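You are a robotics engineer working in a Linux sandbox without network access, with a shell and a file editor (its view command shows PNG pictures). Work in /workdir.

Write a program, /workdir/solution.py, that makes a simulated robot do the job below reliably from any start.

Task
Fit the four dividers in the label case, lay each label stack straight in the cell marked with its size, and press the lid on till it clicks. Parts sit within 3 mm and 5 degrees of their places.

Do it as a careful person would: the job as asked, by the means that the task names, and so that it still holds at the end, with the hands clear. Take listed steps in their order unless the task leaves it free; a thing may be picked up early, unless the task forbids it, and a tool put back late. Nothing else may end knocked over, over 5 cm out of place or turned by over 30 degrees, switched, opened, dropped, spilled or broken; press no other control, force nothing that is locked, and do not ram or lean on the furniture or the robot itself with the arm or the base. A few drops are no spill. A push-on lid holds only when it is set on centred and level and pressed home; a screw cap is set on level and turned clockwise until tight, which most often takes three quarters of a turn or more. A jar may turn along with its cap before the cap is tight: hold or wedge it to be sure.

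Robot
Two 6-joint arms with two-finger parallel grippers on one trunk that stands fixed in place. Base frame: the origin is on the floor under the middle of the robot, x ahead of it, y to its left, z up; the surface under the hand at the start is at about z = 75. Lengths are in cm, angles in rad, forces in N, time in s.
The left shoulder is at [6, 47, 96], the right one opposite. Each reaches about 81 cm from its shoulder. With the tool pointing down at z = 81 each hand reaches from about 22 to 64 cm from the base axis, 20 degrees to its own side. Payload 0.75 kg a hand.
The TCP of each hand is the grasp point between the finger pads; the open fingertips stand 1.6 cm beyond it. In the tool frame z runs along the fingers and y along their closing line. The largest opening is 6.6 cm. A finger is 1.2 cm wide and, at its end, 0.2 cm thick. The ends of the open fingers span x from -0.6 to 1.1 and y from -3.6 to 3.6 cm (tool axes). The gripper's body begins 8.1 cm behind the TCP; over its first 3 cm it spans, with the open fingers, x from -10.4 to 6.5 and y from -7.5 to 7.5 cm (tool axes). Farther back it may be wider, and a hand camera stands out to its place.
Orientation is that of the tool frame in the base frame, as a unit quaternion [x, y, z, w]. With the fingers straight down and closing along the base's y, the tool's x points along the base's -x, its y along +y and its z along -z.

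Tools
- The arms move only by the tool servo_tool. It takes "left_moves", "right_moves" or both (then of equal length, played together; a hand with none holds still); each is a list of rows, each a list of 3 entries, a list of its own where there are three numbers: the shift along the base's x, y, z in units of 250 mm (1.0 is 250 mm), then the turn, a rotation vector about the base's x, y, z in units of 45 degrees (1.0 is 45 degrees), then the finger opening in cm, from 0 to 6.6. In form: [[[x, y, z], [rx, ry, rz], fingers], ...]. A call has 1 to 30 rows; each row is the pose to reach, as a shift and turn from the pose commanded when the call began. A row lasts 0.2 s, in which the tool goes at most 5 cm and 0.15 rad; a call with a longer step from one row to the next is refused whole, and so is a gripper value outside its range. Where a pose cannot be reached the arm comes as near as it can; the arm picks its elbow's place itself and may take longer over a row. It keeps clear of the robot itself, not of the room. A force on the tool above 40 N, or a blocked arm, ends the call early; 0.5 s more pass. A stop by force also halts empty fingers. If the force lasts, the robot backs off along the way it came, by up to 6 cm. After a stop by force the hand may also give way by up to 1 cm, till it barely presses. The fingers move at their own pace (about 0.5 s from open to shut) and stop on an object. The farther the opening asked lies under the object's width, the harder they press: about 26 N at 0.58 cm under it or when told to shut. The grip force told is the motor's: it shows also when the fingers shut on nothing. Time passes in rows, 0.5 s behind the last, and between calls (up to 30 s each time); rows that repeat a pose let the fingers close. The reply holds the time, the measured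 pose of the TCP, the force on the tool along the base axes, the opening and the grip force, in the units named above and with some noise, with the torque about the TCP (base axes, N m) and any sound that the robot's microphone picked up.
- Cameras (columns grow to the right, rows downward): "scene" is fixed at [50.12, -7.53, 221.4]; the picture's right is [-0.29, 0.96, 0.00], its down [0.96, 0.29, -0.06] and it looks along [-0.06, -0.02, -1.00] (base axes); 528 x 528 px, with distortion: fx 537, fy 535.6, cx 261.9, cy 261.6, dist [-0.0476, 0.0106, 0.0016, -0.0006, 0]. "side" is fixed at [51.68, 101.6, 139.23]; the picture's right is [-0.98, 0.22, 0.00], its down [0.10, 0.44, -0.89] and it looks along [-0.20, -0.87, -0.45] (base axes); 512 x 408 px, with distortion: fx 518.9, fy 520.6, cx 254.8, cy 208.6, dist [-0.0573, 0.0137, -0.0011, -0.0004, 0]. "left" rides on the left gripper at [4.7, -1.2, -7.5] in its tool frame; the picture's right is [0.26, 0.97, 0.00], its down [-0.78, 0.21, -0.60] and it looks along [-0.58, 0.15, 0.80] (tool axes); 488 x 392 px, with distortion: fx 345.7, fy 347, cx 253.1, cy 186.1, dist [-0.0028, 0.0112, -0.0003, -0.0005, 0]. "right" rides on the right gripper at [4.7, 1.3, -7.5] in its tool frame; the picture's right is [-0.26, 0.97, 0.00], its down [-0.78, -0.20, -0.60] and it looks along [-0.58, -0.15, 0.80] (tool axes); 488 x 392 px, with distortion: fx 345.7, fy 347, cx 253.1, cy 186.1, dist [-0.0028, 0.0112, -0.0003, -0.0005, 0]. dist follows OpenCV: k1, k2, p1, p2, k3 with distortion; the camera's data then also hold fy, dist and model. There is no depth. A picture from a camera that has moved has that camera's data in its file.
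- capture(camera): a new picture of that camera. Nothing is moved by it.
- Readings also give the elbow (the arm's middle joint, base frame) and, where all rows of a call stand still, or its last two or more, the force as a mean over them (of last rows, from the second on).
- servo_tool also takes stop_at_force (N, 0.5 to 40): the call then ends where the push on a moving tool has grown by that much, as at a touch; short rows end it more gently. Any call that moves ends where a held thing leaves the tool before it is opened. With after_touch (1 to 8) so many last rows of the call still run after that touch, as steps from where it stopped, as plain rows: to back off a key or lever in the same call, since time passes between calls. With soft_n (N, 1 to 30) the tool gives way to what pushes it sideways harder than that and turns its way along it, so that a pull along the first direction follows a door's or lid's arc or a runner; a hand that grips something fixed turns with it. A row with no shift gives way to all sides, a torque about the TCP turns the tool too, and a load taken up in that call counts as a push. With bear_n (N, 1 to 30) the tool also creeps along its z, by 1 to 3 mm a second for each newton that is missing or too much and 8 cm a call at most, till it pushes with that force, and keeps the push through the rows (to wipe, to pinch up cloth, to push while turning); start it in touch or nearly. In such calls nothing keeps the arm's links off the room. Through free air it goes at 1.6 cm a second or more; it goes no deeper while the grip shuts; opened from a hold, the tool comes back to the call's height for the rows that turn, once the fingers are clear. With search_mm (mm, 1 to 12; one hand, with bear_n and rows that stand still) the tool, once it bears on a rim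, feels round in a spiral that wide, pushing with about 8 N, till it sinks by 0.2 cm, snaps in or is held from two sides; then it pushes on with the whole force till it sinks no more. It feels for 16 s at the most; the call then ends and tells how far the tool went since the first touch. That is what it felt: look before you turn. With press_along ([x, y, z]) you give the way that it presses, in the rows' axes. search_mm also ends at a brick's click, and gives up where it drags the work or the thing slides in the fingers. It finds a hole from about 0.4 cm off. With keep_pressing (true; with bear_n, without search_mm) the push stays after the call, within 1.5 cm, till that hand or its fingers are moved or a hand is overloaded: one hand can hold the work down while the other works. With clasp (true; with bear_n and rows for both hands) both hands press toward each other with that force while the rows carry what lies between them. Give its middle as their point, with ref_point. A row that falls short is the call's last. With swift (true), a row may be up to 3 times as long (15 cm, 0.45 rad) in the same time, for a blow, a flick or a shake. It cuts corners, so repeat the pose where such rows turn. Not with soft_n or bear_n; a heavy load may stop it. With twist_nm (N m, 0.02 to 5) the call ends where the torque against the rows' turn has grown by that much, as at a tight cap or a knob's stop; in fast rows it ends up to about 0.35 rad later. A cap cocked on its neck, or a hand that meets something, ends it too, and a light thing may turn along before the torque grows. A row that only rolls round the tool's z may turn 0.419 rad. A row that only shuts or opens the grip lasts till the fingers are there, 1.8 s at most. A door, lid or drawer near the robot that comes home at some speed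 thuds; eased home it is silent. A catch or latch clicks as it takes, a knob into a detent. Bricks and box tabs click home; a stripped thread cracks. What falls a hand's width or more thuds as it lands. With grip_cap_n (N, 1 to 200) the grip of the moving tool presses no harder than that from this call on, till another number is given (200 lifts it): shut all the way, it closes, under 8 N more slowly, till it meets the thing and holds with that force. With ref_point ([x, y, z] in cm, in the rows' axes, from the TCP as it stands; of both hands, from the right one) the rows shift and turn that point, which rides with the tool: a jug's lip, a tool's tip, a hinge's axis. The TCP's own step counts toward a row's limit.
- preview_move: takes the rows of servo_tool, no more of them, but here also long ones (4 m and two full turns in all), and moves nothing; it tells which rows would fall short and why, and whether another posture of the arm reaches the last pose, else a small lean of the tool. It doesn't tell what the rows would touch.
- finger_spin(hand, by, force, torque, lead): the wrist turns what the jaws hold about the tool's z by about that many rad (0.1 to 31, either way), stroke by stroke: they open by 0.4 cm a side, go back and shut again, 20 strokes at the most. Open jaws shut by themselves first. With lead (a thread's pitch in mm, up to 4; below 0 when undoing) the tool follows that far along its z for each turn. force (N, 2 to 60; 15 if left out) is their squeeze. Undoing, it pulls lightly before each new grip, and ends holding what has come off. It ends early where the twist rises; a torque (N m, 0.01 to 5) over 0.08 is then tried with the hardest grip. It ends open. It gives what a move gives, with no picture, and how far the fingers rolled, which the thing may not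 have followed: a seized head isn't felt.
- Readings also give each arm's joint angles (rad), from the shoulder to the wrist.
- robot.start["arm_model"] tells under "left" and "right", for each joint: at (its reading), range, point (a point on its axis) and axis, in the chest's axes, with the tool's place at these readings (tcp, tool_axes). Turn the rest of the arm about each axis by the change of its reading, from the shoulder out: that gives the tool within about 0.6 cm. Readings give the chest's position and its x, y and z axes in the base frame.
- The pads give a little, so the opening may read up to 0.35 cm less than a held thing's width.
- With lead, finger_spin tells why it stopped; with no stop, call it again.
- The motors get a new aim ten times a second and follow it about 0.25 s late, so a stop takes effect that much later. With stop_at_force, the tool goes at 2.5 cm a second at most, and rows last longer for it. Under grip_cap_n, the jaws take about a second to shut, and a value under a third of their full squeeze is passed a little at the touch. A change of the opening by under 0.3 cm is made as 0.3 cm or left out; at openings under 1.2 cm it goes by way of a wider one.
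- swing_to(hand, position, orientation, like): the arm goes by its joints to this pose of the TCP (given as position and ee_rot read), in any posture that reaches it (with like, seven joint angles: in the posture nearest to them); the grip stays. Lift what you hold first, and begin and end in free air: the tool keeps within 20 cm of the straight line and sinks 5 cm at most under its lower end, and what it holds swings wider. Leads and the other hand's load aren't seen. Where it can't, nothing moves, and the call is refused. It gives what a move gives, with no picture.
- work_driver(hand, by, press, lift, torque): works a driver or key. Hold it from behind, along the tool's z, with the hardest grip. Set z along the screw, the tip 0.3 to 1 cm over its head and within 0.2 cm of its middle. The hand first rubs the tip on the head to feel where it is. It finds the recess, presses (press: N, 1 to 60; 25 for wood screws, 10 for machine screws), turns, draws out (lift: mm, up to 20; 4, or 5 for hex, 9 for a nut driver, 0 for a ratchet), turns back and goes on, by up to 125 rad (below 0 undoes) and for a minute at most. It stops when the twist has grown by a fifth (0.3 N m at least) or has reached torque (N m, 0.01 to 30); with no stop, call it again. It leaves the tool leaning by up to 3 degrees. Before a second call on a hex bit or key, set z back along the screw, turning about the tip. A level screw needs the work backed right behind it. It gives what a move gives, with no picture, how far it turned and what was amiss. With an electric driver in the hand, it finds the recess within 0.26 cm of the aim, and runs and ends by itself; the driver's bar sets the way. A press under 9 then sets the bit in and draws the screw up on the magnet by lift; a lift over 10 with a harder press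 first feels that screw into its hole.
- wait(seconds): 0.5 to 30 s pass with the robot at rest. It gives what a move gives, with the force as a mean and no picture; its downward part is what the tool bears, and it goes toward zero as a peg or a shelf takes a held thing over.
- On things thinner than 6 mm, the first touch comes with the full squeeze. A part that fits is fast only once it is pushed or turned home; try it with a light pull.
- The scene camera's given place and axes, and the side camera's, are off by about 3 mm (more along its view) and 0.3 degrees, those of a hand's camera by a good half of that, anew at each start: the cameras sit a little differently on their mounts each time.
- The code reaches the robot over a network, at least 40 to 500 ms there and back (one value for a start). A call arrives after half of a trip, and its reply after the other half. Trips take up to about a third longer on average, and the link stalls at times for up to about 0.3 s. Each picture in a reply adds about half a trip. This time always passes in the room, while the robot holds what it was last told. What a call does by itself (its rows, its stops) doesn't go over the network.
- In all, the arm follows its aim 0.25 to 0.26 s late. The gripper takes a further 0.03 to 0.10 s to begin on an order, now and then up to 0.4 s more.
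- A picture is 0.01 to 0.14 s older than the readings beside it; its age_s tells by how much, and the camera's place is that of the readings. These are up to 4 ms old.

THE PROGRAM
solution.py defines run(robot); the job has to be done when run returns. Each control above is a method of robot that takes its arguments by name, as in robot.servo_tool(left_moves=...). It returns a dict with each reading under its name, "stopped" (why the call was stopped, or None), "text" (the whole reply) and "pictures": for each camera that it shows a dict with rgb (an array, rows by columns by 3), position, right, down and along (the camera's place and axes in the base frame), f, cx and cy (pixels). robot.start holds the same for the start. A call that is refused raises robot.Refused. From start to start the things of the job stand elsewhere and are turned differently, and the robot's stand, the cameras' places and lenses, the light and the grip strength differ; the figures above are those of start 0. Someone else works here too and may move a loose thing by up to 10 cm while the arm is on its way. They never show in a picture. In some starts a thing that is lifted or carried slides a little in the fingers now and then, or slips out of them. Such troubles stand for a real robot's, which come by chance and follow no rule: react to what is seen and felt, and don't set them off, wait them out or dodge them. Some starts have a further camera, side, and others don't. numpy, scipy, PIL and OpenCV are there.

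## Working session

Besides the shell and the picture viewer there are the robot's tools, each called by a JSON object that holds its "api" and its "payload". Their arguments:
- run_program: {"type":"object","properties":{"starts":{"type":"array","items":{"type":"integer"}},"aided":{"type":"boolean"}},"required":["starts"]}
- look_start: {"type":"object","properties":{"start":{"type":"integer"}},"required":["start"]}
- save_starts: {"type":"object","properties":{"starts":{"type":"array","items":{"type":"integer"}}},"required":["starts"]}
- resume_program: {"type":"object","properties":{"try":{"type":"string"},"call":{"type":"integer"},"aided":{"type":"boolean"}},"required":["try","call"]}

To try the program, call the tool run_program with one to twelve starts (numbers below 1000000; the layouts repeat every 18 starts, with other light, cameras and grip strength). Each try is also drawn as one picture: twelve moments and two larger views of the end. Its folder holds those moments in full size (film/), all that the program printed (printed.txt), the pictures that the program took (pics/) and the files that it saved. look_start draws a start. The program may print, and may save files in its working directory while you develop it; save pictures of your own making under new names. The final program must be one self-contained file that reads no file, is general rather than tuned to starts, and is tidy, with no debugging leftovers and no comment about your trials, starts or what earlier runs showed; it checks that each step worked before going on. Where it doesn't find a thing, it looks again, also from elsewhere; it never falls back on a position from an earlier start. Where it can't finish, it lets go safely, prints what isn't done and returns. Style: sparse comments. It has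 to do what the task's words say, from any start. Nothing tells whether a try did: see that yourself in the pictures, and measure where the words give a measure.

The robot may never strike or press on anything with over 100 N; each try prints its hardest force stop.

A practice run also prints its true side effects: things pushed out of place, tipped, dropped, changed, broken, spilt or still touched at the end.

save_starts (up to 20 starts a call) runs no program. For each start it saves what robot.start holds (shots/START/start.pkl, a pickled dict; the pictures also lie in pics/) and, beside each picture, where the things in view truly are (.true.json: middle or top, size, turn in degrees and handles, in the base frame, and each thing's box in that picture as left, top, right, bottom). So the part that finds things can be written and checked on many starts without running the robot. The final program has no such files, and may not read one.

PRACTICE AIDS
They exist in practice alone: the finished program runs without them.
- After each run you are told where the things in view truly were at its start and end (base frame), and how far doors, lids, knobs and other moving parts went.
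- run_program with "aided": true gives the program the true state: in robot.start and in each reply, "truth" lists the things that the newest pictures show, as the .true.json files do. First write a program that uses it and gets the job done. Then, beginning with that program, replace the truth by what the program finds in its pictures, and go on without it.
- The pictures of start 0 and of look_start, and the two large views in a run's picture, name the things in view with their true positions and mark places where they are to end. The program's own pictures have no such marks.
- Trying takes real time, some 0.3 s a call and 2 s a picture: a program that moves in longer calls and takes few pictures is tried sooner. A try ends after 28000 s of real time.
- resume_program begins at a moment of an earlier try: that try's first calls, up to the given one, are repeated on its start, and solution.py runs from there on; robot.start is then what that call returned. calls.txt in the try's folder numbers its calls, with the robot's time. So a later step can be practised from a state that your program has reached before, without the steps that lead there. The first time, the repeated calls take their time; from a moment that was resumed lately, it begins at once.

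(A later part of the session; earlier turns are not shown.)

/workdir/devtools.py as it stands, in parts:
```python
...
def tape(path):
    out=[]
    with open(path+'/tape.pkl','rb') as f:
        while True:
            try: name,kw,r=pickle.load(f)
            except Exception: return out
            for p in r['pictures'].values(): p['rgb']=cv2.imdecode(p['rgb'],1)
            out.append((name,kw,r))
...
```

{"api": "run_program", "payload": {"starts": [112,131,151,176,196,199,219,242,262,282,301,323], "aided": true}}

```text
start 112: the program ran to its end; ended at 659 s after 562 calls; force stops 0; side effects: none; picture: runs/011_start112/film.png
truly, at the start (base frame, cm): label case middle [52.3, -11.9, 76.5], turned -94.0 degrees; long divider middle [50.7, -26.8, 76.4], turned -1.0 degrees; short divider middle [50.7, -30.3, 76.4], turned -1.0 degrees; long divider middle [50.6, -33.8, 76.4], turned -1.0 degrees; short divider middle [50.6, -37.3, 76.4], turned -1.0 degrees; label stack middle [48.9, 5.8, 76.5], turned -82.0 degrees; label stack middle [41.9, 21.7, 76.5], turned -90.0 degrees; label stack middle [54.6, 14.5, 76.5], turned -88.0 degrees; label stack middle [42.8, 5.6, 76.5], turned -93.0 degrees; label stack middle [54.1, 22.6, 76.5], turned -80.0 degrees; label stack middle [55.0, 6.2, 76.5], turned -90.0 degrees; label stack middle [48.0, 22.1, 76.5], turned -80.0 degrees; label stack middle [42.4, 13.5, 76.5], turned -82.0 degrees; label stack middle [48.5, 14.0, 76.5], turned -87.0 degrees; case lid middle [50.4, -50.9, 77.0], turned -91.0 degrees; label stack tray middle [48.5, 14.0, 75.6], turned -87.0 degrees
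truly, at the end (base frame, cm): label case middle [50.4, -11.8, 76.5], turned -94.0 degrees; long divider middle [52.9, -12.0, 76.4], turned -94.0 degrees; short divider middle [50.5, -8.7, 76.4], turned -4.0 degrees; long divider middle [47.8, -11.6, 76.4], turned -94.0 degrees; short divider middle [50.1, -14.8, 76.4], turned -4.0 degrees; label stack middle [55.8, -5.9, 76.5], turned -94.0 degrees; label stack middle [55.5, -12.1, 76.5], turned -94.0 degrees; label stack middle [55.0, -18.2, 76.5], turned -94.0 degrees; label stack middle [50.9, -5.5, 76.5], turned -94.0 degrees; label stack middle [50.5, -11.7, 76.5], turned -94.0 degrees; label stack middle [50.0, -17.8, 76.5], turned -94.0 degrees; label stack middle [45.8, -5.3, 76.5], turned -94.0 degrees; label stack middle [45.2, -11.4, 76.5], turned -94.0 degrees; label stack middle [45.1, -17.6, 76.5], turned -94.0 degrees; case lid middle [50.4, -11.8, 79.0], turned -94.0 degrees

start 131: the program ran to its end; ended at 427 s after 316 calls; force stops 6, the hardest at 42 N; side effects: none; picture: runs/011_start131/film.png
truly, at the start (base frame, cm): label case middle [50.5, -6.0, 76.5], turned -90.0 degrees; long divider middle [51.2, -20.6, 76.4], turned -1.0 degrees; short divider middle [51.2, -24.1, 76.4], turned -1.0 degrees; long divider middle [51.1, -27.6, 76.4], turned -1.0 degrees; short divider middle [51.1, -31.1, 76.4], turned -1.0 degrees; label stack middle [50.3, 10.4, 76.5], turned -88.0 degrees; label stack middle [44.8, 27.0, 76.5], turned -95.0 degrees; label stack middle [56.7, 18.6, 76.5], turned -94.0 degrees; label stack middle [44.2, 10.8, 76.5], turned -98.0 degrees; label stack middle [57.0, 26.7, 76.5], turned -85.0 degrees; label stack middle [56.4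, 10.3, 76.5], turned -96.0 degrees; label stack middle [50.9, 26.8, 76.5], turned -85.0 degrees; label stack middle [44.5, 18.7, 76.5], turned -87.0 degrees; label stack middle [50.6, 18.7, 76.5], turned -92.0 degrees; case lid middle [50.9, -44.7, 77.0], turned -91.0 degrees; label stack tray middle [50.6, 18.7, 75.6], turned -92.0 degrees
truly, at the end (base frame, cm): label case middle [40.4, -5.1, 76.5], turned -95.0 degrees; long divider middle [42.9, -6.6, 77.8], turned -96.0 degrees; short divider middle [51.0, -24.1, 76.4], turned 0.0 degrees; long divider middle [53.1, -27.8, 77.2], turned 3.0 degrees; short divider middle [51.0, -31.1, 76.4], turned 0.0 degrees; label stack middle [50.5, 11.8, 76.5], turned -90.0 degrees; label stack middle [45.5, 28.5, 76.5], turned -97.0 degrees; label stack middle [57.1, 19.8, 76.5], turned -96.0 degrees; label stack middle [44.4, 12.4, 76.5], turned -100.0 degrees; label stack middle [57.7, 27.9, 76.5], turned -87.0 degrees; label stack middle [56.6, 11.5, 76.5], turned -98.0 degrees; label stack middle [51.6, 28.2, 76.5], turned -87.0 degrees; label stack middle [44.9, 20.3, 76.5], turned -89.0 degrees; label stack middle [51.0, 20.1, 76.5], turned -94.0 degrees; case lid middle [51.0, -44.5, 77.0], turned -90.0 degrees

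start 151: the program ran to its end; ended at 996 s after 661 calls; force stops 0; side effects: none; picture: runs/011_start151/film.png
truly, at the start (base frame, cm): label case middle [50.5, -15.3, 76.5], turned -86.0 degrees; long divider middle [49.1, -30.8, 76.4], turned 1.0 degrees; short divider middle [49.2, -34.3, 76.4], turned 1.0 degrees; long divider middle [49.3, -37.8, 76.4], turned 1.0 degrees; short divider middle [49.3, -41.3, 76.4], turned 1.0 degrees; label stack middle [48.8, 1.3, 76.5], turned -86.0 degrees; label stack middle [42.7, 17.6, 76.5], turned -93.0 degrees; label stack middle [54.9, 9.7, 76.5], turned -92.0 degrees; label stack middle [42.7, 1.4, 76.5], turned -96.0 degrees; label stack middle [54.9, 17.8, 76.5], turned -83.0 degrees; label stack middle [54.9, 1.3, 76.5], turned -94.0 degrees; label stack middle [48.8, 17.6, 76.5], turned -83.0 degrees; label stack middle [42.7, 9.3, 76.5], turned -85.0 degrees; label stack middle [48.8, 9.5, 76.5], turned -90.0 degrees; case lid middle [49.6, -54.9, 77.0], turned -89.0 degrees; label stack tray middle [48.8, 9.5, 75.6], turned -90.0 degrees
truly, at the end (base frame, cm): label case middle [47.6, -17.1, 76.5], turned -90.0 degrees; long divider middle [50.1, -17.1, 76.4], turned -90.0 degrees; short divider middle [47.6, -14.1, 76.4], turned 0.0 degrees; long divider middle [45.0, -17.1, 76.4], turned -90.0 degrees; short divider middle [47.6, -20.2, 76.4], turned 0.0 degrees; label stack middle [52.7, -11.0, 76.5], turned -89.0 degrees; label stack middle [52.6, -17.1, 76.5], turned -91.0 degrees; label stack middle [52.7, -23.2, 76.5], turned -90.0 degrees; label stack middle [47.4, -11.1, 76.5], turned -91.0 degrees; label stack middle [47.5, -17.1, 76.5], turned -90.0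 degrees; label stack middle [47.5, -23.3, 76.5], turned -91.0 degrees; label stack middle [42.5, -11.1, 76.5], turned -90.0 degrees; label stack middle [42.4, -17.1, 76.5], turned -90.0 degrees; label stack middle [42.6, -23.1, 76.5], turned -90.0 degrees; case lid middle [49.5, -55.0, 77.0], turned -89.0 degrees

start 176: the program ran to its end; ended at 585 s after 486 calls; force stops 0; side effects: none; picture: runs/011_start176/film.png
truly, at the start (base frame, cm): label case middle [52.0, -10.1, 76.5], turned -88.0 degrees; long divider middle [47.4, -27.3, 76.4], turned 5.0 degrees; short divider middle [47.7, -30.8, 76.4], turned 5.0 degrees; long divider middle [48.0, -34.3, 76.4], turned 5.0 degrees; short divider middle [48.3, -37.8, 76.4], turned 5.0 degrees; label stack middle [47.9, 6.3, 76.5], turned -89.0 degrees; label stack middle [42.9, 23.0, 76.5], turned -97.0 degrees; label stack middle [54.6, 14.3, 76.5], turned -95.0 degrees; label stack middle [41.8, 6.9, 76.5], turned -100.0 degrees; label stack middle [55.1, 22.4, 76.5], turned -87.0 degrees; label stack middle [54.0, 6.0, 76.5], turned -97.0 degrees; label stack middle [49.0, 22.6, 76.5], turned -87.0 degrees; label stack middle [42.4, 14.8, 76.5], turned -89.0 degrees; label stack middle [48.5, 14.6, 76.5], turned -94.0 degrees; case lid middle [49.5, -51.3, 77.0], turned -85.0 degrees; label stack tray middle [48.5, 14.5, 75.6], turned -94.0 degrees
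truly, at the end (base frame, cm): label case middle [46.1, -7.5, 76.5], turned -87.0 degrees; long divider middle [48.6, -6.7, 76.9], turned -65.0 degrees; short divider middle [48.8, -29.0, 75.5], turned 4.0 degrees; long divider middle [43.6, -7.6, 76.4], turned -87.0 degrees; short divider middle [48.5, -37.9, 76.4], turned 5.0 degrees; label stack middle [48.5, 7.1, 76.5], turned -87.0 degrees; label stack middle [42.8, 23.6, 76.5], turned -94.0 degrees; label stack middle [54.8, 15.4, 76.5], turned -93.0 degrees; label stack middle [42.4, 7.4, 76.5], turned -98.0 degrees; label stack middle [55.0, 23.5, 76.5], turned -84.0 degrees; label stack middle [54.6, 7.0, 76.5], turned -95.0 degrees; label stack middle [48.9, 23.5, 76.5], turned -85.0 degrees; label stack middle [42.6, 15.3, 76.5], turned -86.0 degrees; label stack middle [48.7, 15.4, 76.5], turned -91.0 degrees; case lid middle [49.6, -51.3, 77.0], turned -85.0 degrees

start 196: the program ran to its end; ended at 659 s after 440 calls; force stops 0; side effects: divider long is still touched; picture: runs/011_start196/film.png
truly, at the start (base frame, cm): label case middle [53.3, -11.3, 76.5], turned -91.0 degrees; long divider middle [52.7, -26.2, 76.4], turned 0.0 degrees; short divider middle [52.7, -29.7, 76.4], turned 0.0 degrees; long divider middle [52.7, -33.2, 76.4], turned 0.0 degrees; short divider middle [52.7, -36.7, 76.4], turned 0.0 degrees; label stack middle [55.1, 6.1, 76.5], turned -90.0 degrees; label stack middle [50.4, 22.9, 76.5], turned -98.0 degrees; label stack middle [61.9, 14.0, 76.5], turned -96.0 degrees; label stack middle [49.0, 6.8, 76.5], turned -101.0 degrees; label stack middle [62.5, 22.0, 76.5], turned -88.0 degrees; label stack middle [61.2, 5.6, 76.5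], turned -98.0 degrees; label stack middle [56.4, 22.4, 76.5], turned -88.0 degrees; label stack middle [49.7, 14.6, 76.5], turned -90.0 degrees; label stack middle [55.8, 14.3, 76.5], turned -95.0 degrees; case lid middle [52.7, -50.3, 77.0], turned -90.0 degrees; label stack tray middle [55.8, 14.3, 75.6], turned -95.0 degrees
truly, at the end (base frame, cm): label case middle [51.2, -20.8, 76.5], turned -88.0 degrees; long divider middle [53.8, -20.7, 76.4], turned -88.0 degrees; short divider middle [52.9, -39.1, 76.4], turned 3.0 degrees; long divider middle [12.8, -21.7, 83.4], turned -91.0 degrees; short divider middle [53.2, -46.1, 76.4], turned 3.0 degrees; label stack middle [55.1, 6.1, 76.5], turned -90.0 degrees; label stack middle [50.4, 22.9, 76.5], turned -98.0 degrees; label stack middle [61.9, 14.0, 76.5], turned -96.0 degrees; label stack middle [49.0, 6.8, 76.5], turned -101.0 degrees; label stack middle [62.5, 22.0, 76.5], turned -88.0 degrees; label stack middle [61.2, 5.6, 76.5], turned -98.0 degrees; label stack middle [56.4, 22.4, 76.5], turned -88.0 degrees; label stack middle [49.7, 14.6, 76.5], turned -90.0 degrees; label stack middle [55.8, 14.3, 76.5], turned -95.0 degrees; case lid middle [53.8, -59.2, 77.0], turned -88.0 degrees

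start 199: the program ran to its end; ended at 867 s after 585 calls; force stops 0; side effects: none; picture: runs/011_start199/film.png
truly, at the start (base frame, cm): label case middle [42.0, -5.1, 76.5], turned -89.0 degrees; long divider middle [40.5, -21.4, 76.4], turned -1.0 degrees; short divider middle [40.4, -24.9, 76.4], turned -1.0 degrees; long divider middle [40.4, -28.4, 76.4], turned -1.0 degrees; short divider middle [40.3, -31.9, 76.4], turned -1.0 degrees; label stack middle [37.9, 11.5, 76.5], turned -83.0 degrees; label stack middle [31.1, 27.5, 76.5], turned -90.0 degrees; label stack middle [43.6, 20.2, 76.5], turned -89.0 degrees; label stack middle [31.8, 11.4, 76.5], turned -94.0 degrees; label stack middle [43.3, 28.3, 76.5], turned -80.0 degrees; label stack middle [44.0, 11.9, 76.5], turned -91.0 degrees; label stack middle [37.2, 27.8, 76.5], turned -81.0 degrees; label stack middle [31.5, 19.3, 76.5], turned -82.0 degrees; label stack middle [37.5, 19.8, 76.5], turned -87.0 degrees; case lid middle [40.2, -45.5, 77.0], turned -91.0 degrees; label stack tray middle [37.6, 19.7, 75.6], turned -87.0 degrees
truly, at the end (base frame, cm): label case middle [44.4, -3.1, 76.5], turned -91.0 degrees; long divider middle [47.2, 1.8, 77.3], turned -96.0 degrees; short divider middle [40.6, -25.2, 77.2], turned 0.0 degrees; long divider middle [41.8, -2.9, 76.4], turned -91.0 degrees; short divider middle [40.5, -32.5, 76.4], turned -1.0 degrees; label stack middle [38.0, 11.6, 76.5], turned -83.0 degrees; label stack middle [31.1, 27.6, 76.5], turned -90.0 degrees; label stack middle [43.6, 20.3, 76.5], turned -89.0 degrees; label stack middle [31.9, 11.4, 76.5], turned -94.0 degrees; label stack middle [43.3, 28.4, 76.5], turned -80.0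 degrees; label stack middle [44.1, 11.9, 76.5], turned -91.0 degrees; label stack middle [37.2, 27.9, 76.5], turned -81.0 degrees; label stack middle [31.5, 19.3, 76.5], turned -82.0 degrees; label stack middle [37.6, 19.8, 76.5], turned -87.0 degrees; case lid middle [40.3, -45.9, 77.0], turned -91.0 degrees; label stack tray middle [37.6, 19.8, 75.6], turned -87.0 degrees

start 219: the program ran to its end; ended at 563 s after 386 calls; force stops 0; side effects: none; picture: runs/011_start219/film.png
truly, at the start (base frame, cm): label case middle [43.6, -15.8, 76.5], turned -96.0 degrees; long divider middle [43.8, -32.0, 76.4], turned 0.0 degrees; short divider middle [43.8, -35.5, 76.4], turned 0.0 degrees; long divider middle [43.8, -39.0, 76.4], turned 0.0 degrees; short divider middle [43.8, -42.5, 76.4], turned 0.0 degrees; label stack middle [42.9, 1.3, 76.5], turned -83.0 degrees; label stack middle [36.0, 17.3, 76.5], turned -90.0 degrees; label stack middle [48.6, 10.0, 76.5], turned -89.0 degrees; label stack middle [36.8, 1.2, 76.5], turned -94.0 degrees; label stack middle [48.2, 18.1, 76.5], turned -80.0 degrees; label stack middle [49.0, 1.7, 76.5], turned -91.0 degrees; label stack middle [42.1, 17.6, 76.5], turned -81.0 degrees; label stack middle [36.4, 9.1, 76.5], turned -82.0 degrees; label stack middle [42.5, 9.6, 76.5], turned -87.0 degrees; case lid middle [43.8, -56.1, 77.0], turned -90.0 degrees; label stack tray middle [42.5, 9.5, 75.6], turned -87.0 degrees
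truly, at the end (base frame, cm): label case middle [43.7, -14.6, 76.5], turned -96.0 degrees; long divider middle [46.3, -14.9, 76.4], turned -96.0 degrees; short divider middle [44.1, -11.5, 76.4], turned -6.0 degrees; long divider middle [41.2, -14.3, 76.4], turned -96.0 degrees; short divider middle [43.4, -17.6, 76.4], turned -6.0 degrees; label stack middle [49.3, -9.1, 76.5], turned -97.0 degrees; label stack middle [48.7, -15.1, 76.5], turned -97.0 degrees; label stack middle [48.1, -21.2, 76.5], turned -96.0 degrees; label stack middle [44.5, -8.6, 76.5], turned -97.0 degrees; label stack middle [43.8, -14.6, 76.5], turned -96.0 degrees; label stack middle [43.0, -20.7, 76.5], turned -96.0 degrees; label stack middle [39.3, -8.0, 76.5], turned -96.0 degrees; label stack middle [38.6, -14.1, 76.5], turned -96.0 degrees; label stack middle [37.9, -20.2, 76.5], turned -96.0 degrees; case lid middle [43.7, -14.6, 79.0], turned -96.0 degrees; label stack tray middle [42.5, 9.5, 75.6], turned -87.0 degrees

start 242: the program ran to its end; ended at 609 s after 440 calls; force stops 0; side effects: none; picture: runs/011_start242/film.png
truly, at the start (base frame, cm): label case middle [42.8, -6.0, 76.5], turned -88.0 degrees; long divider middle [39.5, -21.7, 76.4], turned -3.0 degrees; short divider middle [39.4, -25.2, 76.4], turned -3.0 degrees; long divider middle [39.2, -28.7, 76.4], turned -3.0 degrees; short divider middle [39.0, -32.2, 76.4], turned -3.0 degrees; label stack middle [38.6, 10.7, 76.5], turned -88.0 degrees; label stack middle [33.2, 27.3, 76.5], turned -96.0 degrees; label stack middle [45.1, 18.8, 76.5], turned -94.0 degrees; label stack middle [32.5, 11.2, 76.5], turned -99.0 degrees; label stack middle [45.4, 26.9, 76.5],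 turned -86.0 degrees; label stack middle [44.7, 10.5, 76.5], turned -96.0 degrees; label stack middle [39.3, 27.1, 76.5], turned -86.0 degrees; label stack middle [32.9, 19.1, 76.5], turned -88.0 degrees; label stack middle [39.0, 19.0, 76.5], turned -93.0 degrees; case lid middle [38.4, -45.8, 77.0], turned -93.0 degrees; label stack tray middle [39.0, 18.9, 75.6], turned -93.0 degrees
truly, at the end (base frame, cm): label case middle [43.2, -6.0, 76.5], turned -89.0 degrees; long divider middle [45.8, -6.0, 76.4], turned -89.0 degrees; short divider middle [43.1, -3.0, 76.4], turned 1.0 degrees; long divider middle [40.6, -6.0, 76.4], turned -89.0 degrees; short divider middle [43.3, -9.1, 76.4], turned 1.0 degrees; label stack middle [48.1, 0.2, 76.5], turned -89.0 degrees; label stack middle [48.1, -6.0, 76.5], turned -90.0 degrees; label stack middle [48.3, -12.1, 76.5], turned -90.0 degrees; label stack middle [43.0, 0.1, 76.5], turned -88.0 degrees; label stack middle [43.0, -6.1, 76.5], turned -89.0 degrees; label stack middle [43.1, -12.0, 76.5], turned -89.0 degrees; label stack middle [37.9, -0.1, 76.5], turned -89.0 degrees; label stack middle [38.0, -6.1, 76.5], turned -89.0 degrees; label stack middle [38.1, -12.2, 76.5], turned -89.0 degrees; case lid middle [38.4, -45.9, 77.0], turned -93.0 degrees; label stack tray middle [39.0, 18.9, 75.6], turned -93.0 degrees

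start 262: the program ran to its end; ended at 866 s after 486 calls; force stops 0; side effects: none; picture: runs/011_start262/film.png
truly, at the start (base frame, cm): label case middle [45.4, -16.1, 76.5], turned -89.0 degrees; long divider middle [46.1, -32.0, 76.4], turned -1.0 degrees; short divider middle [46.1, -35.5, 76.4], turned -1.0 degrees; long divider middle [46.0, -39.0, 76.4], turned -1.0 degrees; short divider middle [45.9, -42.5, 76.4], turned -1.0 degrees; label stack middle [41.7, 1.7, 76.5], turned -86.0 degrees; label stack middle [35.7, 18.1, 76.5], turned -93.0 degrees; label stack middle [47.8, 10.1, 76.5], turned -92.0 degrees; label stack middle [35.6, 1.9, 76.5], turned -97.0 degrees; label stack middle [47.9, 18.2, 76.5], turned -83.0 degrees; label stack middle [47.8, 1.8, 76.5], turned -94.0 degrees; label stack middle [41.8, 18.1, 76.5], turned -84.0 degrees; label stack middle [35.6, 9.8, 76.5], turned -86.0 degrees; label stack middle [41.7, 10.0, 76.5], turned -90.0 degrees; case lid middle [45.6, -56.1, 77.0], turned -91.0 degrees; label stack tray middle [41.7, 10.0, 75.6], turned -90.0 degrees
truly, at the end (base frame, cm): label case middle [46.1, -16.0, 76.5], turned -90.0 degrees; long divider middle [48.7, -16.0, 76.4], turned -90.0 degrees; short divider middle [46.2, -12.9, 76.4], turned 0.0 degrees; long divider middle [43.6, -15.9, 76.4], turned -90.0 degrees; short divider middle [46.1, -19.0, 76.4], turned 0.0 degrees; label stack middle [51.3, -10.0, 76.5], turned -91.0 degrees; label stack middle [51.1, -16.0, 76.5], turned -91.0 degrees; label stack middle [51.3, -22.1, 76.5], turned -92.0 degrees; label stack middle [46.0, -9.9, 76.5], turned -91.0 degrees; label stack middle [46.1, -15.9, 76.5], turned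 -90.0 degrees; label stack middle [46.1, -22.1, 76.5], turned -91.0 degrees; label stack middle [41.2, -9.9, 76.5], turned -91.0 degrees; label stack middle [41.0, -16.0, 76.5], turned -90.0 degrees; label stack middle [40.9, -22.1, 76.5], turned -91.0 degrees; case lid middle [45.7, -56.2, 77.0], turned -91.0 degrees; label stack tray middle [41.8, 9.9, 75.6], turned -90.0 degrees

start 282: the program ran to its end; ended at 610 s after 458 calls; force stops 0; side effects: none; picture: runs/011_start282/film.png
truly, at the start (base frame, cm): label case middle [41.6, -11.7, 76.5], turned -88.0 degrees; long divider middle [39.5, -27.2, 76.4], turned 1.0 degrees; short divider middle [39.6, -30.7, 76.4], turned 1.0 degrees; long divider middle [39.6, -34.2, 76.4], turned 1.0 degrees; short divider middle [39.6, -37.7, 76.4], turned 1.0 degrees; label stack middle [40.4, 4.9, 76.5], turned -85.0 degrees; label stack middle [34.1, 21.1, 76.5], turned -92.0 degrees; label stack middle [46.4, 13.3, 76.5], turned -91.0 degrees; label stack middle [34.3, 5.0, 76.5], turned -96.0 degrees; label stack middle [46.3, 21.5, 76.5], turned -82.0 degrees; label stack middle [46.5, 5.0, 76.5], turned -93.0 degrees; label stack middle [40.2, 21.2, 76.5], turned -83.0 degrees; label stack middle [34.2, 12.9, 76.5], turned -85.0 degrees; label stack middle [40.3, 13.1, 76.5], turned -89.0 degrees; case lid middle [39.8, -51.3, 77.0], turned -89.0 degrees; label stack tray middle [40.3, 13.1, 75.6], turned -89.0 degrees
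truly, at the end (base frame, cm): label case middle [41.6, -11.2, 76.5], turned -89.0 degrees; long divider middle [44.1, -11.2, 76.4], turned -89.0 degrees; short divider middle [41.5, -8.2, 76.4], turned 1.0 degrees; long divider middle [39.0, -11.3, 76.4], turned -89.0 degrees; short divider middle [41.6, -14.3, 76.4], turned 1.0 degrees; label stack middle [46.6, -5.1, 76.5], turned -90.0 degrees; label stack middle [46.6, -11.1, 76.5], turned -89.0 degrees; label stack middle [46.7, -17.2, 76.5], turned -89.0 degrees; label stack middle [41.4, -5.1, 76.5], turned -89.0 degrees; label stack middle [41.7, -11.3, 76.5], turned -89.0 degrees; label stack middle [41.8, -17.2, 76.5], turned -89.0 degrees; label stack middle [36.5, -5.2, 76.5], turned -90.0 degrees; label stack middle [36.4, -11.4, 76.5], turned -90.0 degrees; label stack middle [36.6, -17.4, 76.5], turned -90.0 degrees; case lid middle [41.6, -11.2, 79.0], turned -89.0 degrees; label stack tray middle [40.3, 13.1, 75.6], turned -89.0 degrees

start 301: the program ran to its end; ended at 853 s after 450 calls; force stops 1, the hardest at 40 N; side effects: none; picture: runs/011_start301/film.png
truly, at the start (base frame, cm): label case middle [37.9, -6.8, 76.5], turned -96.0 degrees; long divider middle [37.6, -23.1, 76.4], turned 2.0 degrees; short divider middle [37.7, -26.6, 76.4], turned 2.0 degrees; long divider middle [37.8, -30.1, 76.4], turned 2.0 degrees; short divider middle [37.9, -33.5, 76.4], turned 2.0 degrees; label stack middle [37.2, 11.7, 76.5], turned -85.0 degrees; label stack middle [30.9, 28.0, 76.5], turned -92.0 degrees; label stack middle [43.2, 20.2, 76.5], turned -91.0 degrees; label stack middle [31.1, 11.8, 76.5], turned -96.0 degrees; label stack middle [43.1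, 28.3, 76.5], turned -82.0 degrees; label stack middle [43.3, 11.9, 76.5], turned -93.0 degrees; label stack middle [37.0, 28.1, 76.5], turned -83.0 degrees; label stack middle [31.0, 19.7, 76.5], turned -84.0 degrees; label stack middle [37.1, 20.0, 76.5], turned -89.0 degrees; case lid middle [38.4, -47.1, 77.0], turned -88.0 degrees; label stack tray middle [37.1, 20.0, 75.6], turned -89.0 degrees
truly, at the end (base frame, cm): label case middle [40.0, -3.3, 76.5], turned -96.0 degrees; long divider middle [42.6, -3.6, 76.4], turned -96.0 degrees; short divider middle [38.8, -26.2, 76.4], turned 16.0 degrees; long divider middle [37.9, -3.5, 77.7], turned -97.0 degrees; short divider middle [40.4, -33.0, 76.4], turned 16.0 degrees; label stack middle [37.2, 11.7, 76.5], turned -85.0 degrees; label stack middle [30.9, 28.0, 76.5], turned -92.0 degrees; label stack middle [43.2, 20.2, 76.5], turned -91.0 degrees; label stack middle [31.1, 11.8, 76.5], turned -96.0 degrees; label stack middle [43.1, 28.3, 76.5], turned -82.0 degrees; label stack middle [43.3, 11.9, 76.5], turned -93.0 degrees; label stack middle [37.0, 28.1, 76.5], turned -83.0 degrees; label stack middle [31.0, 19.7, 76.5], turned -84.0 degrees; label stack middle [37.1, 20.0, 76.5], turned -89.0 degrees; case lid middle [44.3, -43.3, 77.0], turned -67.0 degrees; label stack tray middle [37.1, 20.0, 75.6], turned -89.0 degrees

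start 323: the program ran to its end; ended at 571 s after 419 calls; force stops 0; side effects: none; picture: runs/011_start323/film.png
truly, at the start (base frame, cm): label case middle [45.5, -21.4, 76.5], turned -93.0 degrees; long divider middle [46.3, -38.2, 76.4], turned -7.0 degrees; short divider middle [45.8, -41.7, 76.4], turned -7.0 degrees; long divider middle [45.4, -45.2, 76.4], turned -7.0 degrees; short divider middle [44.9, -48.7, 76.4], turned -7.0 degrees; label stack middle [44.0, -3.4, 76.5], turned -89.0 degrees; label stack middle [38.9, 13.2, 76.5], turned -97.0 degrees; label stack middle [50.6, 4.6, 76.5], turned -95.0 degrees; label stack middle [37.9, -2.9, 76.5], turned -100.0 degrees; label stack middle [51.1, 12.7, 76.5], turned -87.0 degrees; label stack middle [50.1, -3.8, 76.5], turned -97.0 degrees; label stack middle [45.0, 12.9, 76.5], turned -87.0 degrees; label stack middle [38.4, 5.0, 76.5], turned -89.0 degrees; label stack middle [44.5, 4.8, 76.5], turned -94.0 degrees; case lid middle [43.2, -62.2, 77.0], turned -97.0 degrees; label stack tray middle [44.5, 4.8, 75.6], turned -94.0 degrees
truly, at the end (base frame, cm): label case middle [45.8, -20.9, 76.5], turned -94.0 degrees; long divider middle [48.3, -21.1, 76.4], turned -94.0 degrees; short divider middle [45.9, -17.8, 76.4], turned -4.0 degrees; long divider middle [43.2, -20.7, 76.4], turned -94.0 degrees; short divider middle [45.5, -23.9, 76.4], turned -4.0 degrees; label stack middle [51.1, -15.2, 76.5], turned -94.0 degrees; label stack middle [50.6, -21.2, 76.5], turned -95.0 degrees; label stack middle [50.3, -27.4, 76.5], turned -94.0 degrees; label stack middle [46.1, -14.7, 76.5], turned -94.0 degrees; label stack middle [45.8, -20.9, 76.5], turned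 -94.0 degrees; label stack middle [45.3, -27.0, 76.5], turned -95.0 degrees; label stack middle [41.1, -14.4, 76.5], turned -94.0 degrees; label stack middle [40.8, -20.5, 76.5], turned -95.0 degrees; label stack middle [40.2, -26.6, 76.5], turned -94.0 degrees; case lid middle [43.3, -61.8, 77.0], turned -98.0 degrees; label stack tray middle [44.5, 4.8, 75.6], turned -94.0 degrees
```

```bash
cd /workdir; for d in runs/011_*; do echo "## $d"; grep -vE "^ |^(case|lid|rack|[0-9X]*[SML]) [0-9]|^placed|^snapped True" $d/log.txt | grep -v "== .* 0$" | grep -v "== " | cut -c1-110 | uniq -c | head -12; done
```

```text
## runs/011_start112
      1 draw 1.0
      1 stuck [-0.32  0.23  1.65  0.55  0.9   0.04]
      1 stuck [ 0.   -0.03  1.45  0.2   0.31  0.13]
      1 stuck [ 0.23  0.34  2.04  0.71 -1.01  0.3 ]
      1 draw 0.5
      1 S: it lies askew
      2 lid: the case is not where it was
## runs/011_start131
      1 draw 5.5
      1 long divider: it is not between the fingers
      1 draw 0.5
      1 stuck [ 0.05  0.01  0.32  0.34  1.35 -0.32]
      3 long divider: stopped in row 6 (right hand): the force on the tool passed its limit at 40 N (the readings are 
      1 stuck [-0.32  0.59  3.11  1.01  1.3  -0.36]
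      1 long divider: stopped in row 5 (right hand): the force on the tool passed its limit at 40 N (the readings are 
      1 stuck [-0.35  0.57  3.1   1.11  1.54 -0.11]
      1 long divider: stopped in row 5 (right hand): the force on the tool passed its limit at 41 N (the readings are 
      1 stuck [-0.35  0.56  3.01  0.95  1.53 -0.46]
      1 stuck [-0.42  0.39  2.87  0.91  1.29 -0.2 ]
      1 stuck [-0.65  0.54  2.84  1.3   1.7  -0.15]
## runs/011_start151
      1 stuck [-0.16  0.38  1.92  0.91  0.52 -0.17]
      1 stuck [ 0.06 -0.03  1.32  0.34 -9.28 -0.05]
      1 stuck [ 0.05 -0.09  1.04  0.81 -2.02  0.25]
      1 stuck [-0.21  0.06  1.87  0.33 -2.09  0.33]
      1 stuck [-0.16 -0.35  1.5   0.05 -0.6  -0.24]
      1 short divider: it does not go in
      1 S: it lies askew
      1 6XL: it is not where it was
      3 lid: the case is not where it was
      1 lid: its place is out of reach
      2 lid: the case is not where it was
      1 gave up on the lid; not done: lid
## runs/011_start176
      1 draw 3.0
      1 stuck [-0.15  0.04  1.5   0.5   0.48  0.16]
      1 stuck [ 0.46  0.27  2.05  0.75 -1.02  0.07]
      1 stuck [ 0.21  0.02  1.95  0.3  -0.87 -0.6 ]
      1 stuck [ 0.07  0.26  1.97  0.25 -0.44  0.34]
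      1 stuck [ 0.19 -0.04  1.88  0.44 -0.69 -0.1 ]
      1 short divider: it does not go in
      1 stuck [ 0.32  0.42  1.89  1.09 -0.85  0.38]
      1 stuck [ 0.16  0.21  1.85  0.49 -0.48  0.16]
      1 stuck [ 0.24  0.43  1.91  0.5  -0.77  0.25]
      1 stuck [ 0.07 -0.11  1.8   0.49 -0.31  0.12]
      1 short divider: it does not go in
## runs/011_start196
      1 draw 3.0
      1 stuck [ 0.02 -0.02  0.46  0.61  0.65  0.62]
      1 stuck [ 0.4   0.01  0.59 -0.29 -2.58  0.66]
      1 stuck [ 0.05  0.12  1.39  1.42  3.49 -2.68]
      1 stuck [ 1.09 -0.27  0.55  1.19  2.76 -0.48]
      1 long divider: it does not go in
      1 stuck [0.75 0.16 1.15 1.46 7.94 0.69]
      1 stuck [ 0.6  -0.67  0.67  1.24  2.13  0.06]
      1 stuck [ 0.76 -1.12  0.51  0.45 -1.44  1.16]
      1 stuck [-0.91 -0.57  0.92  0.47 -6.47  0.56]
      1 long divider: it does not go in
      1 stuck [ 0.16 -0.06  0.97  1.12  0.48  0.1 ]
## runs/011_start199
      1 stuck [-0.08  0.18  1.49  0.56  0.48 -0.23]
      1 stuck [1.29 0.03 0.39 0.35 4.65 0.23]
      1 stuck [0.05 0.23 0.69 0.71 0.8  0.14]
      1 stuck [-0.22  0.26  0.71  0.81  0.64  0.1 ]
      1 long divider: it does not go in
      1 stuck [ 0.32 -0.22  2.11  0.37  0.35  0.  ]
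      1 stuck [ 0.22 -0.15  1.96  0.53  0.79  0.03]
      1 stuck [ 0.38 -0.06  1.93  0.63  0.6   0.14]
      1 stuck [ 0.05  0.27  1.52  0.47 -0.47  0.61]
      1 stuck [ 0.06  0.02  1.5   0.25 -0.25 -0.07]
      1 stuck [ 0.22  0.42  1.52  0.58 -0.52 -0.06]
      1 stuck [ 0.05 -0.13  1.29  1.29 -4.78 -0.46]
## runs/011_start219
## runs/011_start242
      1 XXXL: it is not where it was
      6 lid: the case is not where it was
      1 gave up on the lid; not done: lid
## runs/011_start262
      1 6XL: it is not where it was
      1 XXL: it lies askew
      2 XXL: it is not between the fingers
      6 lid: the case is not where it was
      1 gave up on the lid; not done: lid
## runs/011_start282
      2 S: it lies askew
      1 lid: the case is not where it was
## runs/011_start301
      1 stuck [-0.02 -0.23  0.55 -0.44  3.02 -1.08]
      1 stuck [ 1.81 -0.06  0.42  0.79  3.4   0.66]
      1 stuck [0.08 0.25 0.76 0.55 0.69 0.02]
      1 stuck [-0.13 -0.02  0.78  0.45  0.64  0.3 ]
      1 long divider: it does not go in
      1 stuck [0.1  0.02 0.74 0.39 0.64 0.01]
      1 stuck [-0.    0.14  0.72  0.84  1.16 -0.02]
      1 stuck [ 0.13  0.19  0.67  0.65  1.09 -0.28]
      1 stuck [0.   0.07 0.75 0.39 0.22 0.31]
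      1 long divider: it does not go in
      1 stuck [-0.63  0.04  0.43 -1.27 14.8  10.63]
      1 stuck [-0.06  0.09  1.54  0.39  0.35 -0.06]
## runs/011_start323
      6 lid: the case is not where it was
      1 gave up on the lid; not done: lid
```

```bash
cd /workdir && grep -A75 "== long divider 0" runs/011_start199/log.txt | sed -n 1,200p | awk '/==/{n++} n>=1' | cut -c1-135 | sed -n 1,105p
```

```text
c8 == long divider 0
  t34 c10 r n9 [ 41.5 -22.   83.4] err [-1.9  0.1 -1.1] [ 0.7  1.  -0.1] F [-1. -1.  1.] g 6.59  
  t34 c10 l n44 [34.  34.4 92.7] err [ 0.4 -2.5 11.3] [ 1.1  1.7 -1.1] F [ 4. -1. -1.] g 6.59  
  fit9 r finge n58 share 0.27 rms 0.54 sur 1 FAIL
  fit10 r long +3 n359 share 0.81 rms 0.31 sur 4 
  t36 c12 r n3 [ 41.5 -21.7  80.2] err [-0.1  0.9  2.1] [-0.1 -0.1  0.3] F [1. 1. 1.] g 6.59  
  fit11 r finge n58 share 0.21 rms 0.37 sur 2 FAIL
  fit12 r long  n100 share 0.54 rms 0.55 sur 0 
  pick true-est [-0.21  0.4 ]
  t38 c14 r n1 [ 41.6 -21.8  79.2] err [ 1.2 -0.1  1.1] [-0.1 -0.2  0. ] F [1. 1. 2.] g 2.04  
  t40 c15 r n3 [ 41.4 -21.9  77.6] err [-0.1 -0.7  0.9] [ 0.1 -0.1 -0.1] F [ 1. -0.  2.] g 2.04  
  t41 c16 r n1 [ 41.4 -21.9  77.6] err [0. 0. 0.] [0. 0. 0.] F [2. 0. 7.] g 0.21  
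  t43 c17 r n4 [ 41.4 -21.9  80.5] err [-0.   0.2 -0.6] [-0.   0.4  0.1] F [ 0.  1. -4.] g 0.21  
  t49 c18 r n18 [44.7 -6.  82.9] err [ 0.2 -0.1 -3.3] [-2.7  0.1  0.1] F [-0.  1.  1.] g 0.21  
  t49 c18 l n26 [32.8  8.2 89.3] err [-0.9  1.7 -8.9] [ 1.6  1.5 -0.3] F [-3.  4. -1.] g 6.59  
  fit13 r case n184 share 1.00 rms 0.20 sur 1 
  fit14 l finge n58 share 0.51 rms 0.24 sur 0 FAIL
  fit15 l case n537 share 0.97 rms 0.25 sur 1 
  fit16 l long  n99 share 0.60 rms 0.48 sur 1 
  rel [ 0.22  0.06  4.98 -0.16 -4.29 -0.05] true [-0.06 -0.05  4.63] 0 3
  t51 c21 r n2 [44.8 -6.3 81.3] err [ 0.6 -1.5  0.2] [-0.1 -0.3 -0.5] F [0. 1. 2.] g 0.21  
  fit17 r case n160 share 1.00 rms 0.19 sur 0 
  fit18 l finge n58 share 0.50 rms 0.22 sur 0 FAIL
  fit19 l case n514 share 0.97 rms 0.28 sur 3 
  fit20 l long  n99 share 0.46 rms 0.54 sur 1 
  rel [ 0.37  0.07  3.46  0.28 -3.1  -0.63] true [ 0.14 -0.05  3.33] 0 2
  t53 c24 r n1 [44.8 -6.2 81.2] err [ 0.6 -0.6 -1.8] [-0.1  0.4 -0.1] F [-5. -5.  2.] g 0.21  
  t54 c25 r n1 [44.7 -6.1 81.1] err [-0.2  0.5 -2. ] [-0.1  0.3  0.3] F [ 6.  5. -2.] g 0.21  
  t55 c26 r n1 [44.7 -6.2 81.3] err [-0.8 -0.2 -0.9] [0.1 0.1 0.2] F [ 6.  6. -2.] g 0.21  
  t57 c27 r n2 [44.7 -6.3 80.5] err [-0.6 -0.6  0.9] [ 0.1 -0.3 -0.2] F [-3. -2.  2.] g 0.21  
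  t58 c28 r n2 [44.6 -5.8 80.6] err [-0.9  0.3  1.2] [-0.   0.1 -0.1] F [-5. -5.  0.] g 0.21  
  t59 c29 r n3 [44.8 -6.  80. ] err [ 0.6  0.  -0.1] [-0.5  0.  -0.1] F [ 6.  6. -3.] g 0.21  
  fit21 r case n139 share 0.96 rms 0.16 sur 1 
  fit22 l finge n58 share 0.50 rms 0.29 sur 0 FAIL
  fit23 l case n486 share 0.96 rms 0.25 sur 2 
  fit24 l long  n100 share 0.48 rms 0.45 sur 1 
  rel [-0.08  0.08  2.2  -0.07 -0.16 -0.13] true [-0.16 -0.05  2.23] 0 1
  t62 c32 r n1 [44.8 -6.1 80. ] err [ 0.6 -0.1 -0. ] [-0.   0.2 -0.1] F [ 7.  7. -2.] g 0.21  
  entry [ 0.02  0.06  2.18 -0.23 -0.   -0.1 ]
  t63 c33 r n3 [44.9 -6.  79.3] err [1.5 0.6 4.9] [ 0.5 -0.6 -0.2] F [ 1. -0.  4.] g 0.23  
stuck [-0.08  0.18  1.49  0.56  0.48 -0.23]
  t64 c34 r n3 [44.7 -6.  81.1] err [-0.5  0.5 -1. ] [-0.1  0.   0. ] F [-0.  1. -3.] g 0.21  
  t65 c35 r n1 [44.7 -6.1 81.6] err [-0.3  0.6  2.9] [ 0.3 -0.1 -0.1] F [-6. -6.  1.] g 0.21  
  fit25 r case n166 share 0.99 rms 0.19 sur 1 
  fit26 l finge n58 share 0.51 rms 0.33 sur 0 FAIL
  fit27 l case n522 share 0.97 rms 0.26 sur 0 
  fit28 l long  n100 share 0.28 rms 0.56 sur 0 FAIL
  fit29 l long  n146 share 0.37 rms 0.75 sur 17 FAIL
  rel [ 0.18 -0.01  3.73  0.12 -2.66  0.25] true [-0.06 -0.05  3.53] 1 3
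  t68 c38 r n1 [44.7 -6.2 81.5] err [-0.1  0.6  1.8] [ 0.1 -0.2  0.2] F [-4. -4.  1.] g 0.21  
  t69 c39 r n1 [44.7 -6.3 81.4] err [ 0.3 -0.5  0.3] [-0.2  0.  -0.1] F [-3. -4.  1.] g 0.21  
  t70 c40 r n2 [44.7 -6.2 80.5] err [-0.2  0.4  0.2] [ 0.1 -0.1 -0. ] F [1. 1. 2.] g 0.21  
  t71 c41 r n2 [44.7 -5.8 80.4] err [-0.4 -0.1 -0.9] [-0.2  0.2 -0.1] F [-5. -5.  0.] g 0.21  
  t72 c42 r n2 [44.8 -6.1 79.8] err [ 0.7 -1.1 -2.6] [-0.3  0.3 -0.2] F [ 7.  5. -2.] g 0.21  
  fit30 r case n136 share 0.96 rms 0.17 sur 2 
  fit31 l finge n58 share 0.48 rms 0.35 sur 0 FAIL
  fit32 l case n500 share 0.90 rms 0.27 sur 0 
  fit33 l long  n118 share 0.45 rms 0.46 sur 4 FAIL
  fit34 l long  n114 share 0.47 rms 0.48 sur 4 
  rel [ 1.27  0.06  0.92 -0.26  3.28  0.62] true [-0.25  0.05  1.43] 0 5
  t75 c45 r n2 [44.6 -4.6 80.8] err [-1.   0.2 -1.4] [0.1 0.1 0.1] F [-6. -5.  1.] g 0.21  
  t76 c46 r n1 [44.8 -4.6 81. ] err [ 0.7  0.  -0.2] [-0.3 -0.1 -0.2] F [-6. -5.  1.] g 0.21  
  t77 c47 r n1 [44.9 -4.7 81. ] err [ 1.8 -0.5  0.1] [-0.1 -0.1  0.1] F [ 6.  5. -2.] g 0.21  
  t78 c48 r n1 [44.8 -4.6 80.9] err [ 0.6 -0.1 -0.5] [-0.1  0.   0.1] F [ 4.  4. -2.] g 0.21  
  entry [ 0.02  0.06  2.13 -0.02 -0.13  0.08]
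  t80 c49 r n3 [44.5 -4.7 79.9] err [-1.5 -0.4  0.7] [ 0.1  0.1 -0. ] F [-0. -1.  4.] g 0.21  
  t81 c50 r n3 [44.8 -4.5 79.1] err [0.9 1.5 4.6] [ 0.6 -0.5  0.2] F [-3. -3.  4.] g 0.23  
  press [-0.4 -0.6  9.4] [44.74 -4.44 78.91] False
  press [-0.2  0.1 12.2] [44.75 -4.44 78.9 ] False
  fit35 r case n134 share 1.00 rms 0.20 sur 3 
  fit36 l finge n58 share 0.50 rms 0.29 sur 0 FAIL
  fit37 l case n458 share 0.89 rms 0.29 sur 1 
  fit38 l long  n100 share 0.39 rms 0.65 sur 0 FAIL
  fit39 l long  n102 share 0.50 rms 0.37 sur 5 
  rel [1.29 0.03 0.39 0.35 4.65 0.23] true [-1.66 -0.02 -0.07] -1 9
stuck [1.29 0.03 0.39 0.35 4.65 0.23]
--
c176 == long divider 0
  t248 c177 r n20 [ 41.2 -29.2  84.6] err [-2.7  1.  10.5] [ 1.1  2.8 -0.2] F [1. 0. 2.] g 6.57  
  t248 c177 l n26 [34.1 34.4 92.3] err [ 0.8 -3.7  7.9] [ 1.8  1.1 -0.3] F [ 4. -1. -1.] g 6.59  
  fit124 r finge n58 share 0.71 rms 0.26 sur 2 
  fit125 r short+long +short n328 share 0.85 rms 0.32 sur 2 
  t250 c179 r n4 [ 41.2 -29.   80.1] err [-1.7  0.6  0.9] [-0.2  0.3  0.1] F [2. 1. 2.] g 6.57  
  fit126 r finge n58 share 0.64 rms 0.16 sur 0 
  fit127 r long  n101 share 0.60 rms 0.52 sur 1 
  pick true-est [-0.27  0.48]
  t252 c181 r n1 [ 41.4 -29.1  79.1] err [-0.2 -1.  -0.3] [-0.3  0.1 -0.1] F [-0. -1.  1.] g 2.04  
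  t253 c182 r n2 [ 41.5 -29.1  77.5] err [ 0.7 -0.7 -0.1] [ 0.3 -0.3 -0. ] F [ 1. -0.  2.] g 2.04  
  t254 c183 r n1 [ 41.4 -29.1  77.5] err [0. 0. 0.] [0. 0. 0.] F [-4. -0.  4.] g 0.23  
  t256 c184 r n4 [ 41.5 -29.1  80.3] err [ 0.7  0.2 -1.6] [-0.1  0.1  0. ] F [ 0. -0. -3.] g 0.23  
  t262 c185 r n19 [39.9 -6.  82.7] err [ 0.7 -0.3 -3.2] [-2.5  0.2  0.3] F [1. 0. 2.] g 0.21  
  t262 c185 l n26 [32.9  8.5 89.4] err [-2.7  2.6 -8.2] [ 1.3  1.5 -0.3] F [-3.  3.  0.] g 6.59  
  fit128 r case n128 share 0.80 rms 0.23 sur 1 
  fit129 l finge n58 share 0.50 rms 0.24 sur 0 FAIL
  fit130 l case n471 share 0.91 rms 0.30 sur 1 
  fit131 l long  n96 share 0.54 rms 0.14 sur 5 
  rel [ 0.28  0.03  4.73 -0.17 -4.14  0.26] true [ 0.05 -0.05  4.23] 1 3
  t264 c188 r n2 [40.  -6.2 81.5] err [ 1.1 -1.2  0.9] [-0.3 -0.1 -0.6] F [-0.  2.  3.] g 0.21  
  fit132 r case n120 share 0.78 rms 0.31 sur 3 
  fit133 l finge n58 share 0.48 rms 0.33 sur 0 FAIL
  fit134 l case n461 share 0.89 rms 0.31 sur 2 
  fit135 l long  n95 share 0.59 rms 0.38 sur 0 
  rel [ 0.38  0.11  3.46  0.06 -3.07 -0.41] true [0.16 0.05 3.13] 0 2
  t267 c191 r n1 [39.9 -6.1 81.3] err [-0.1 -0.5 -1.8] [-0.  -0.1 -0.1] F [-2. -4.  1.] g 0.21  
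  t268 c192 r n1 [39.8 -6.  81.5] err [-0.4  0.8  0.9] [-0.1  0.3 -0.1] F [ 1. -0. -1.] g 0.21  
```

```bash
cd /workdir && export OMP_NUM_THREADS=1; python3 - <<'E'
import devtools,cv2,numpy as np
t=devtools.tape('runs/011_start176')
idx=[i for i,(n,k,r) in enumerate(t) if n=='capture' and k['camera']=='right'][:12]
print(idx)
ims=[cv2.resize(t[i][2]['pictures']['right']['rgb'][:,:,::-1],None,fx=1.5,fy=1.5,interpolation=cv2.INTER_CUBIC) for i in (idx[2],idx[3],idx[8],idx[9])]
cv2.imwrite('viz/a.jpg',np.vstack([np.hstack(ims[:2]),np.hstack(ims[2:])]))
E
```

```text
[4, 7, 11, 13, 21, 23, 25, 31, 34, 39, 47, 53]
```

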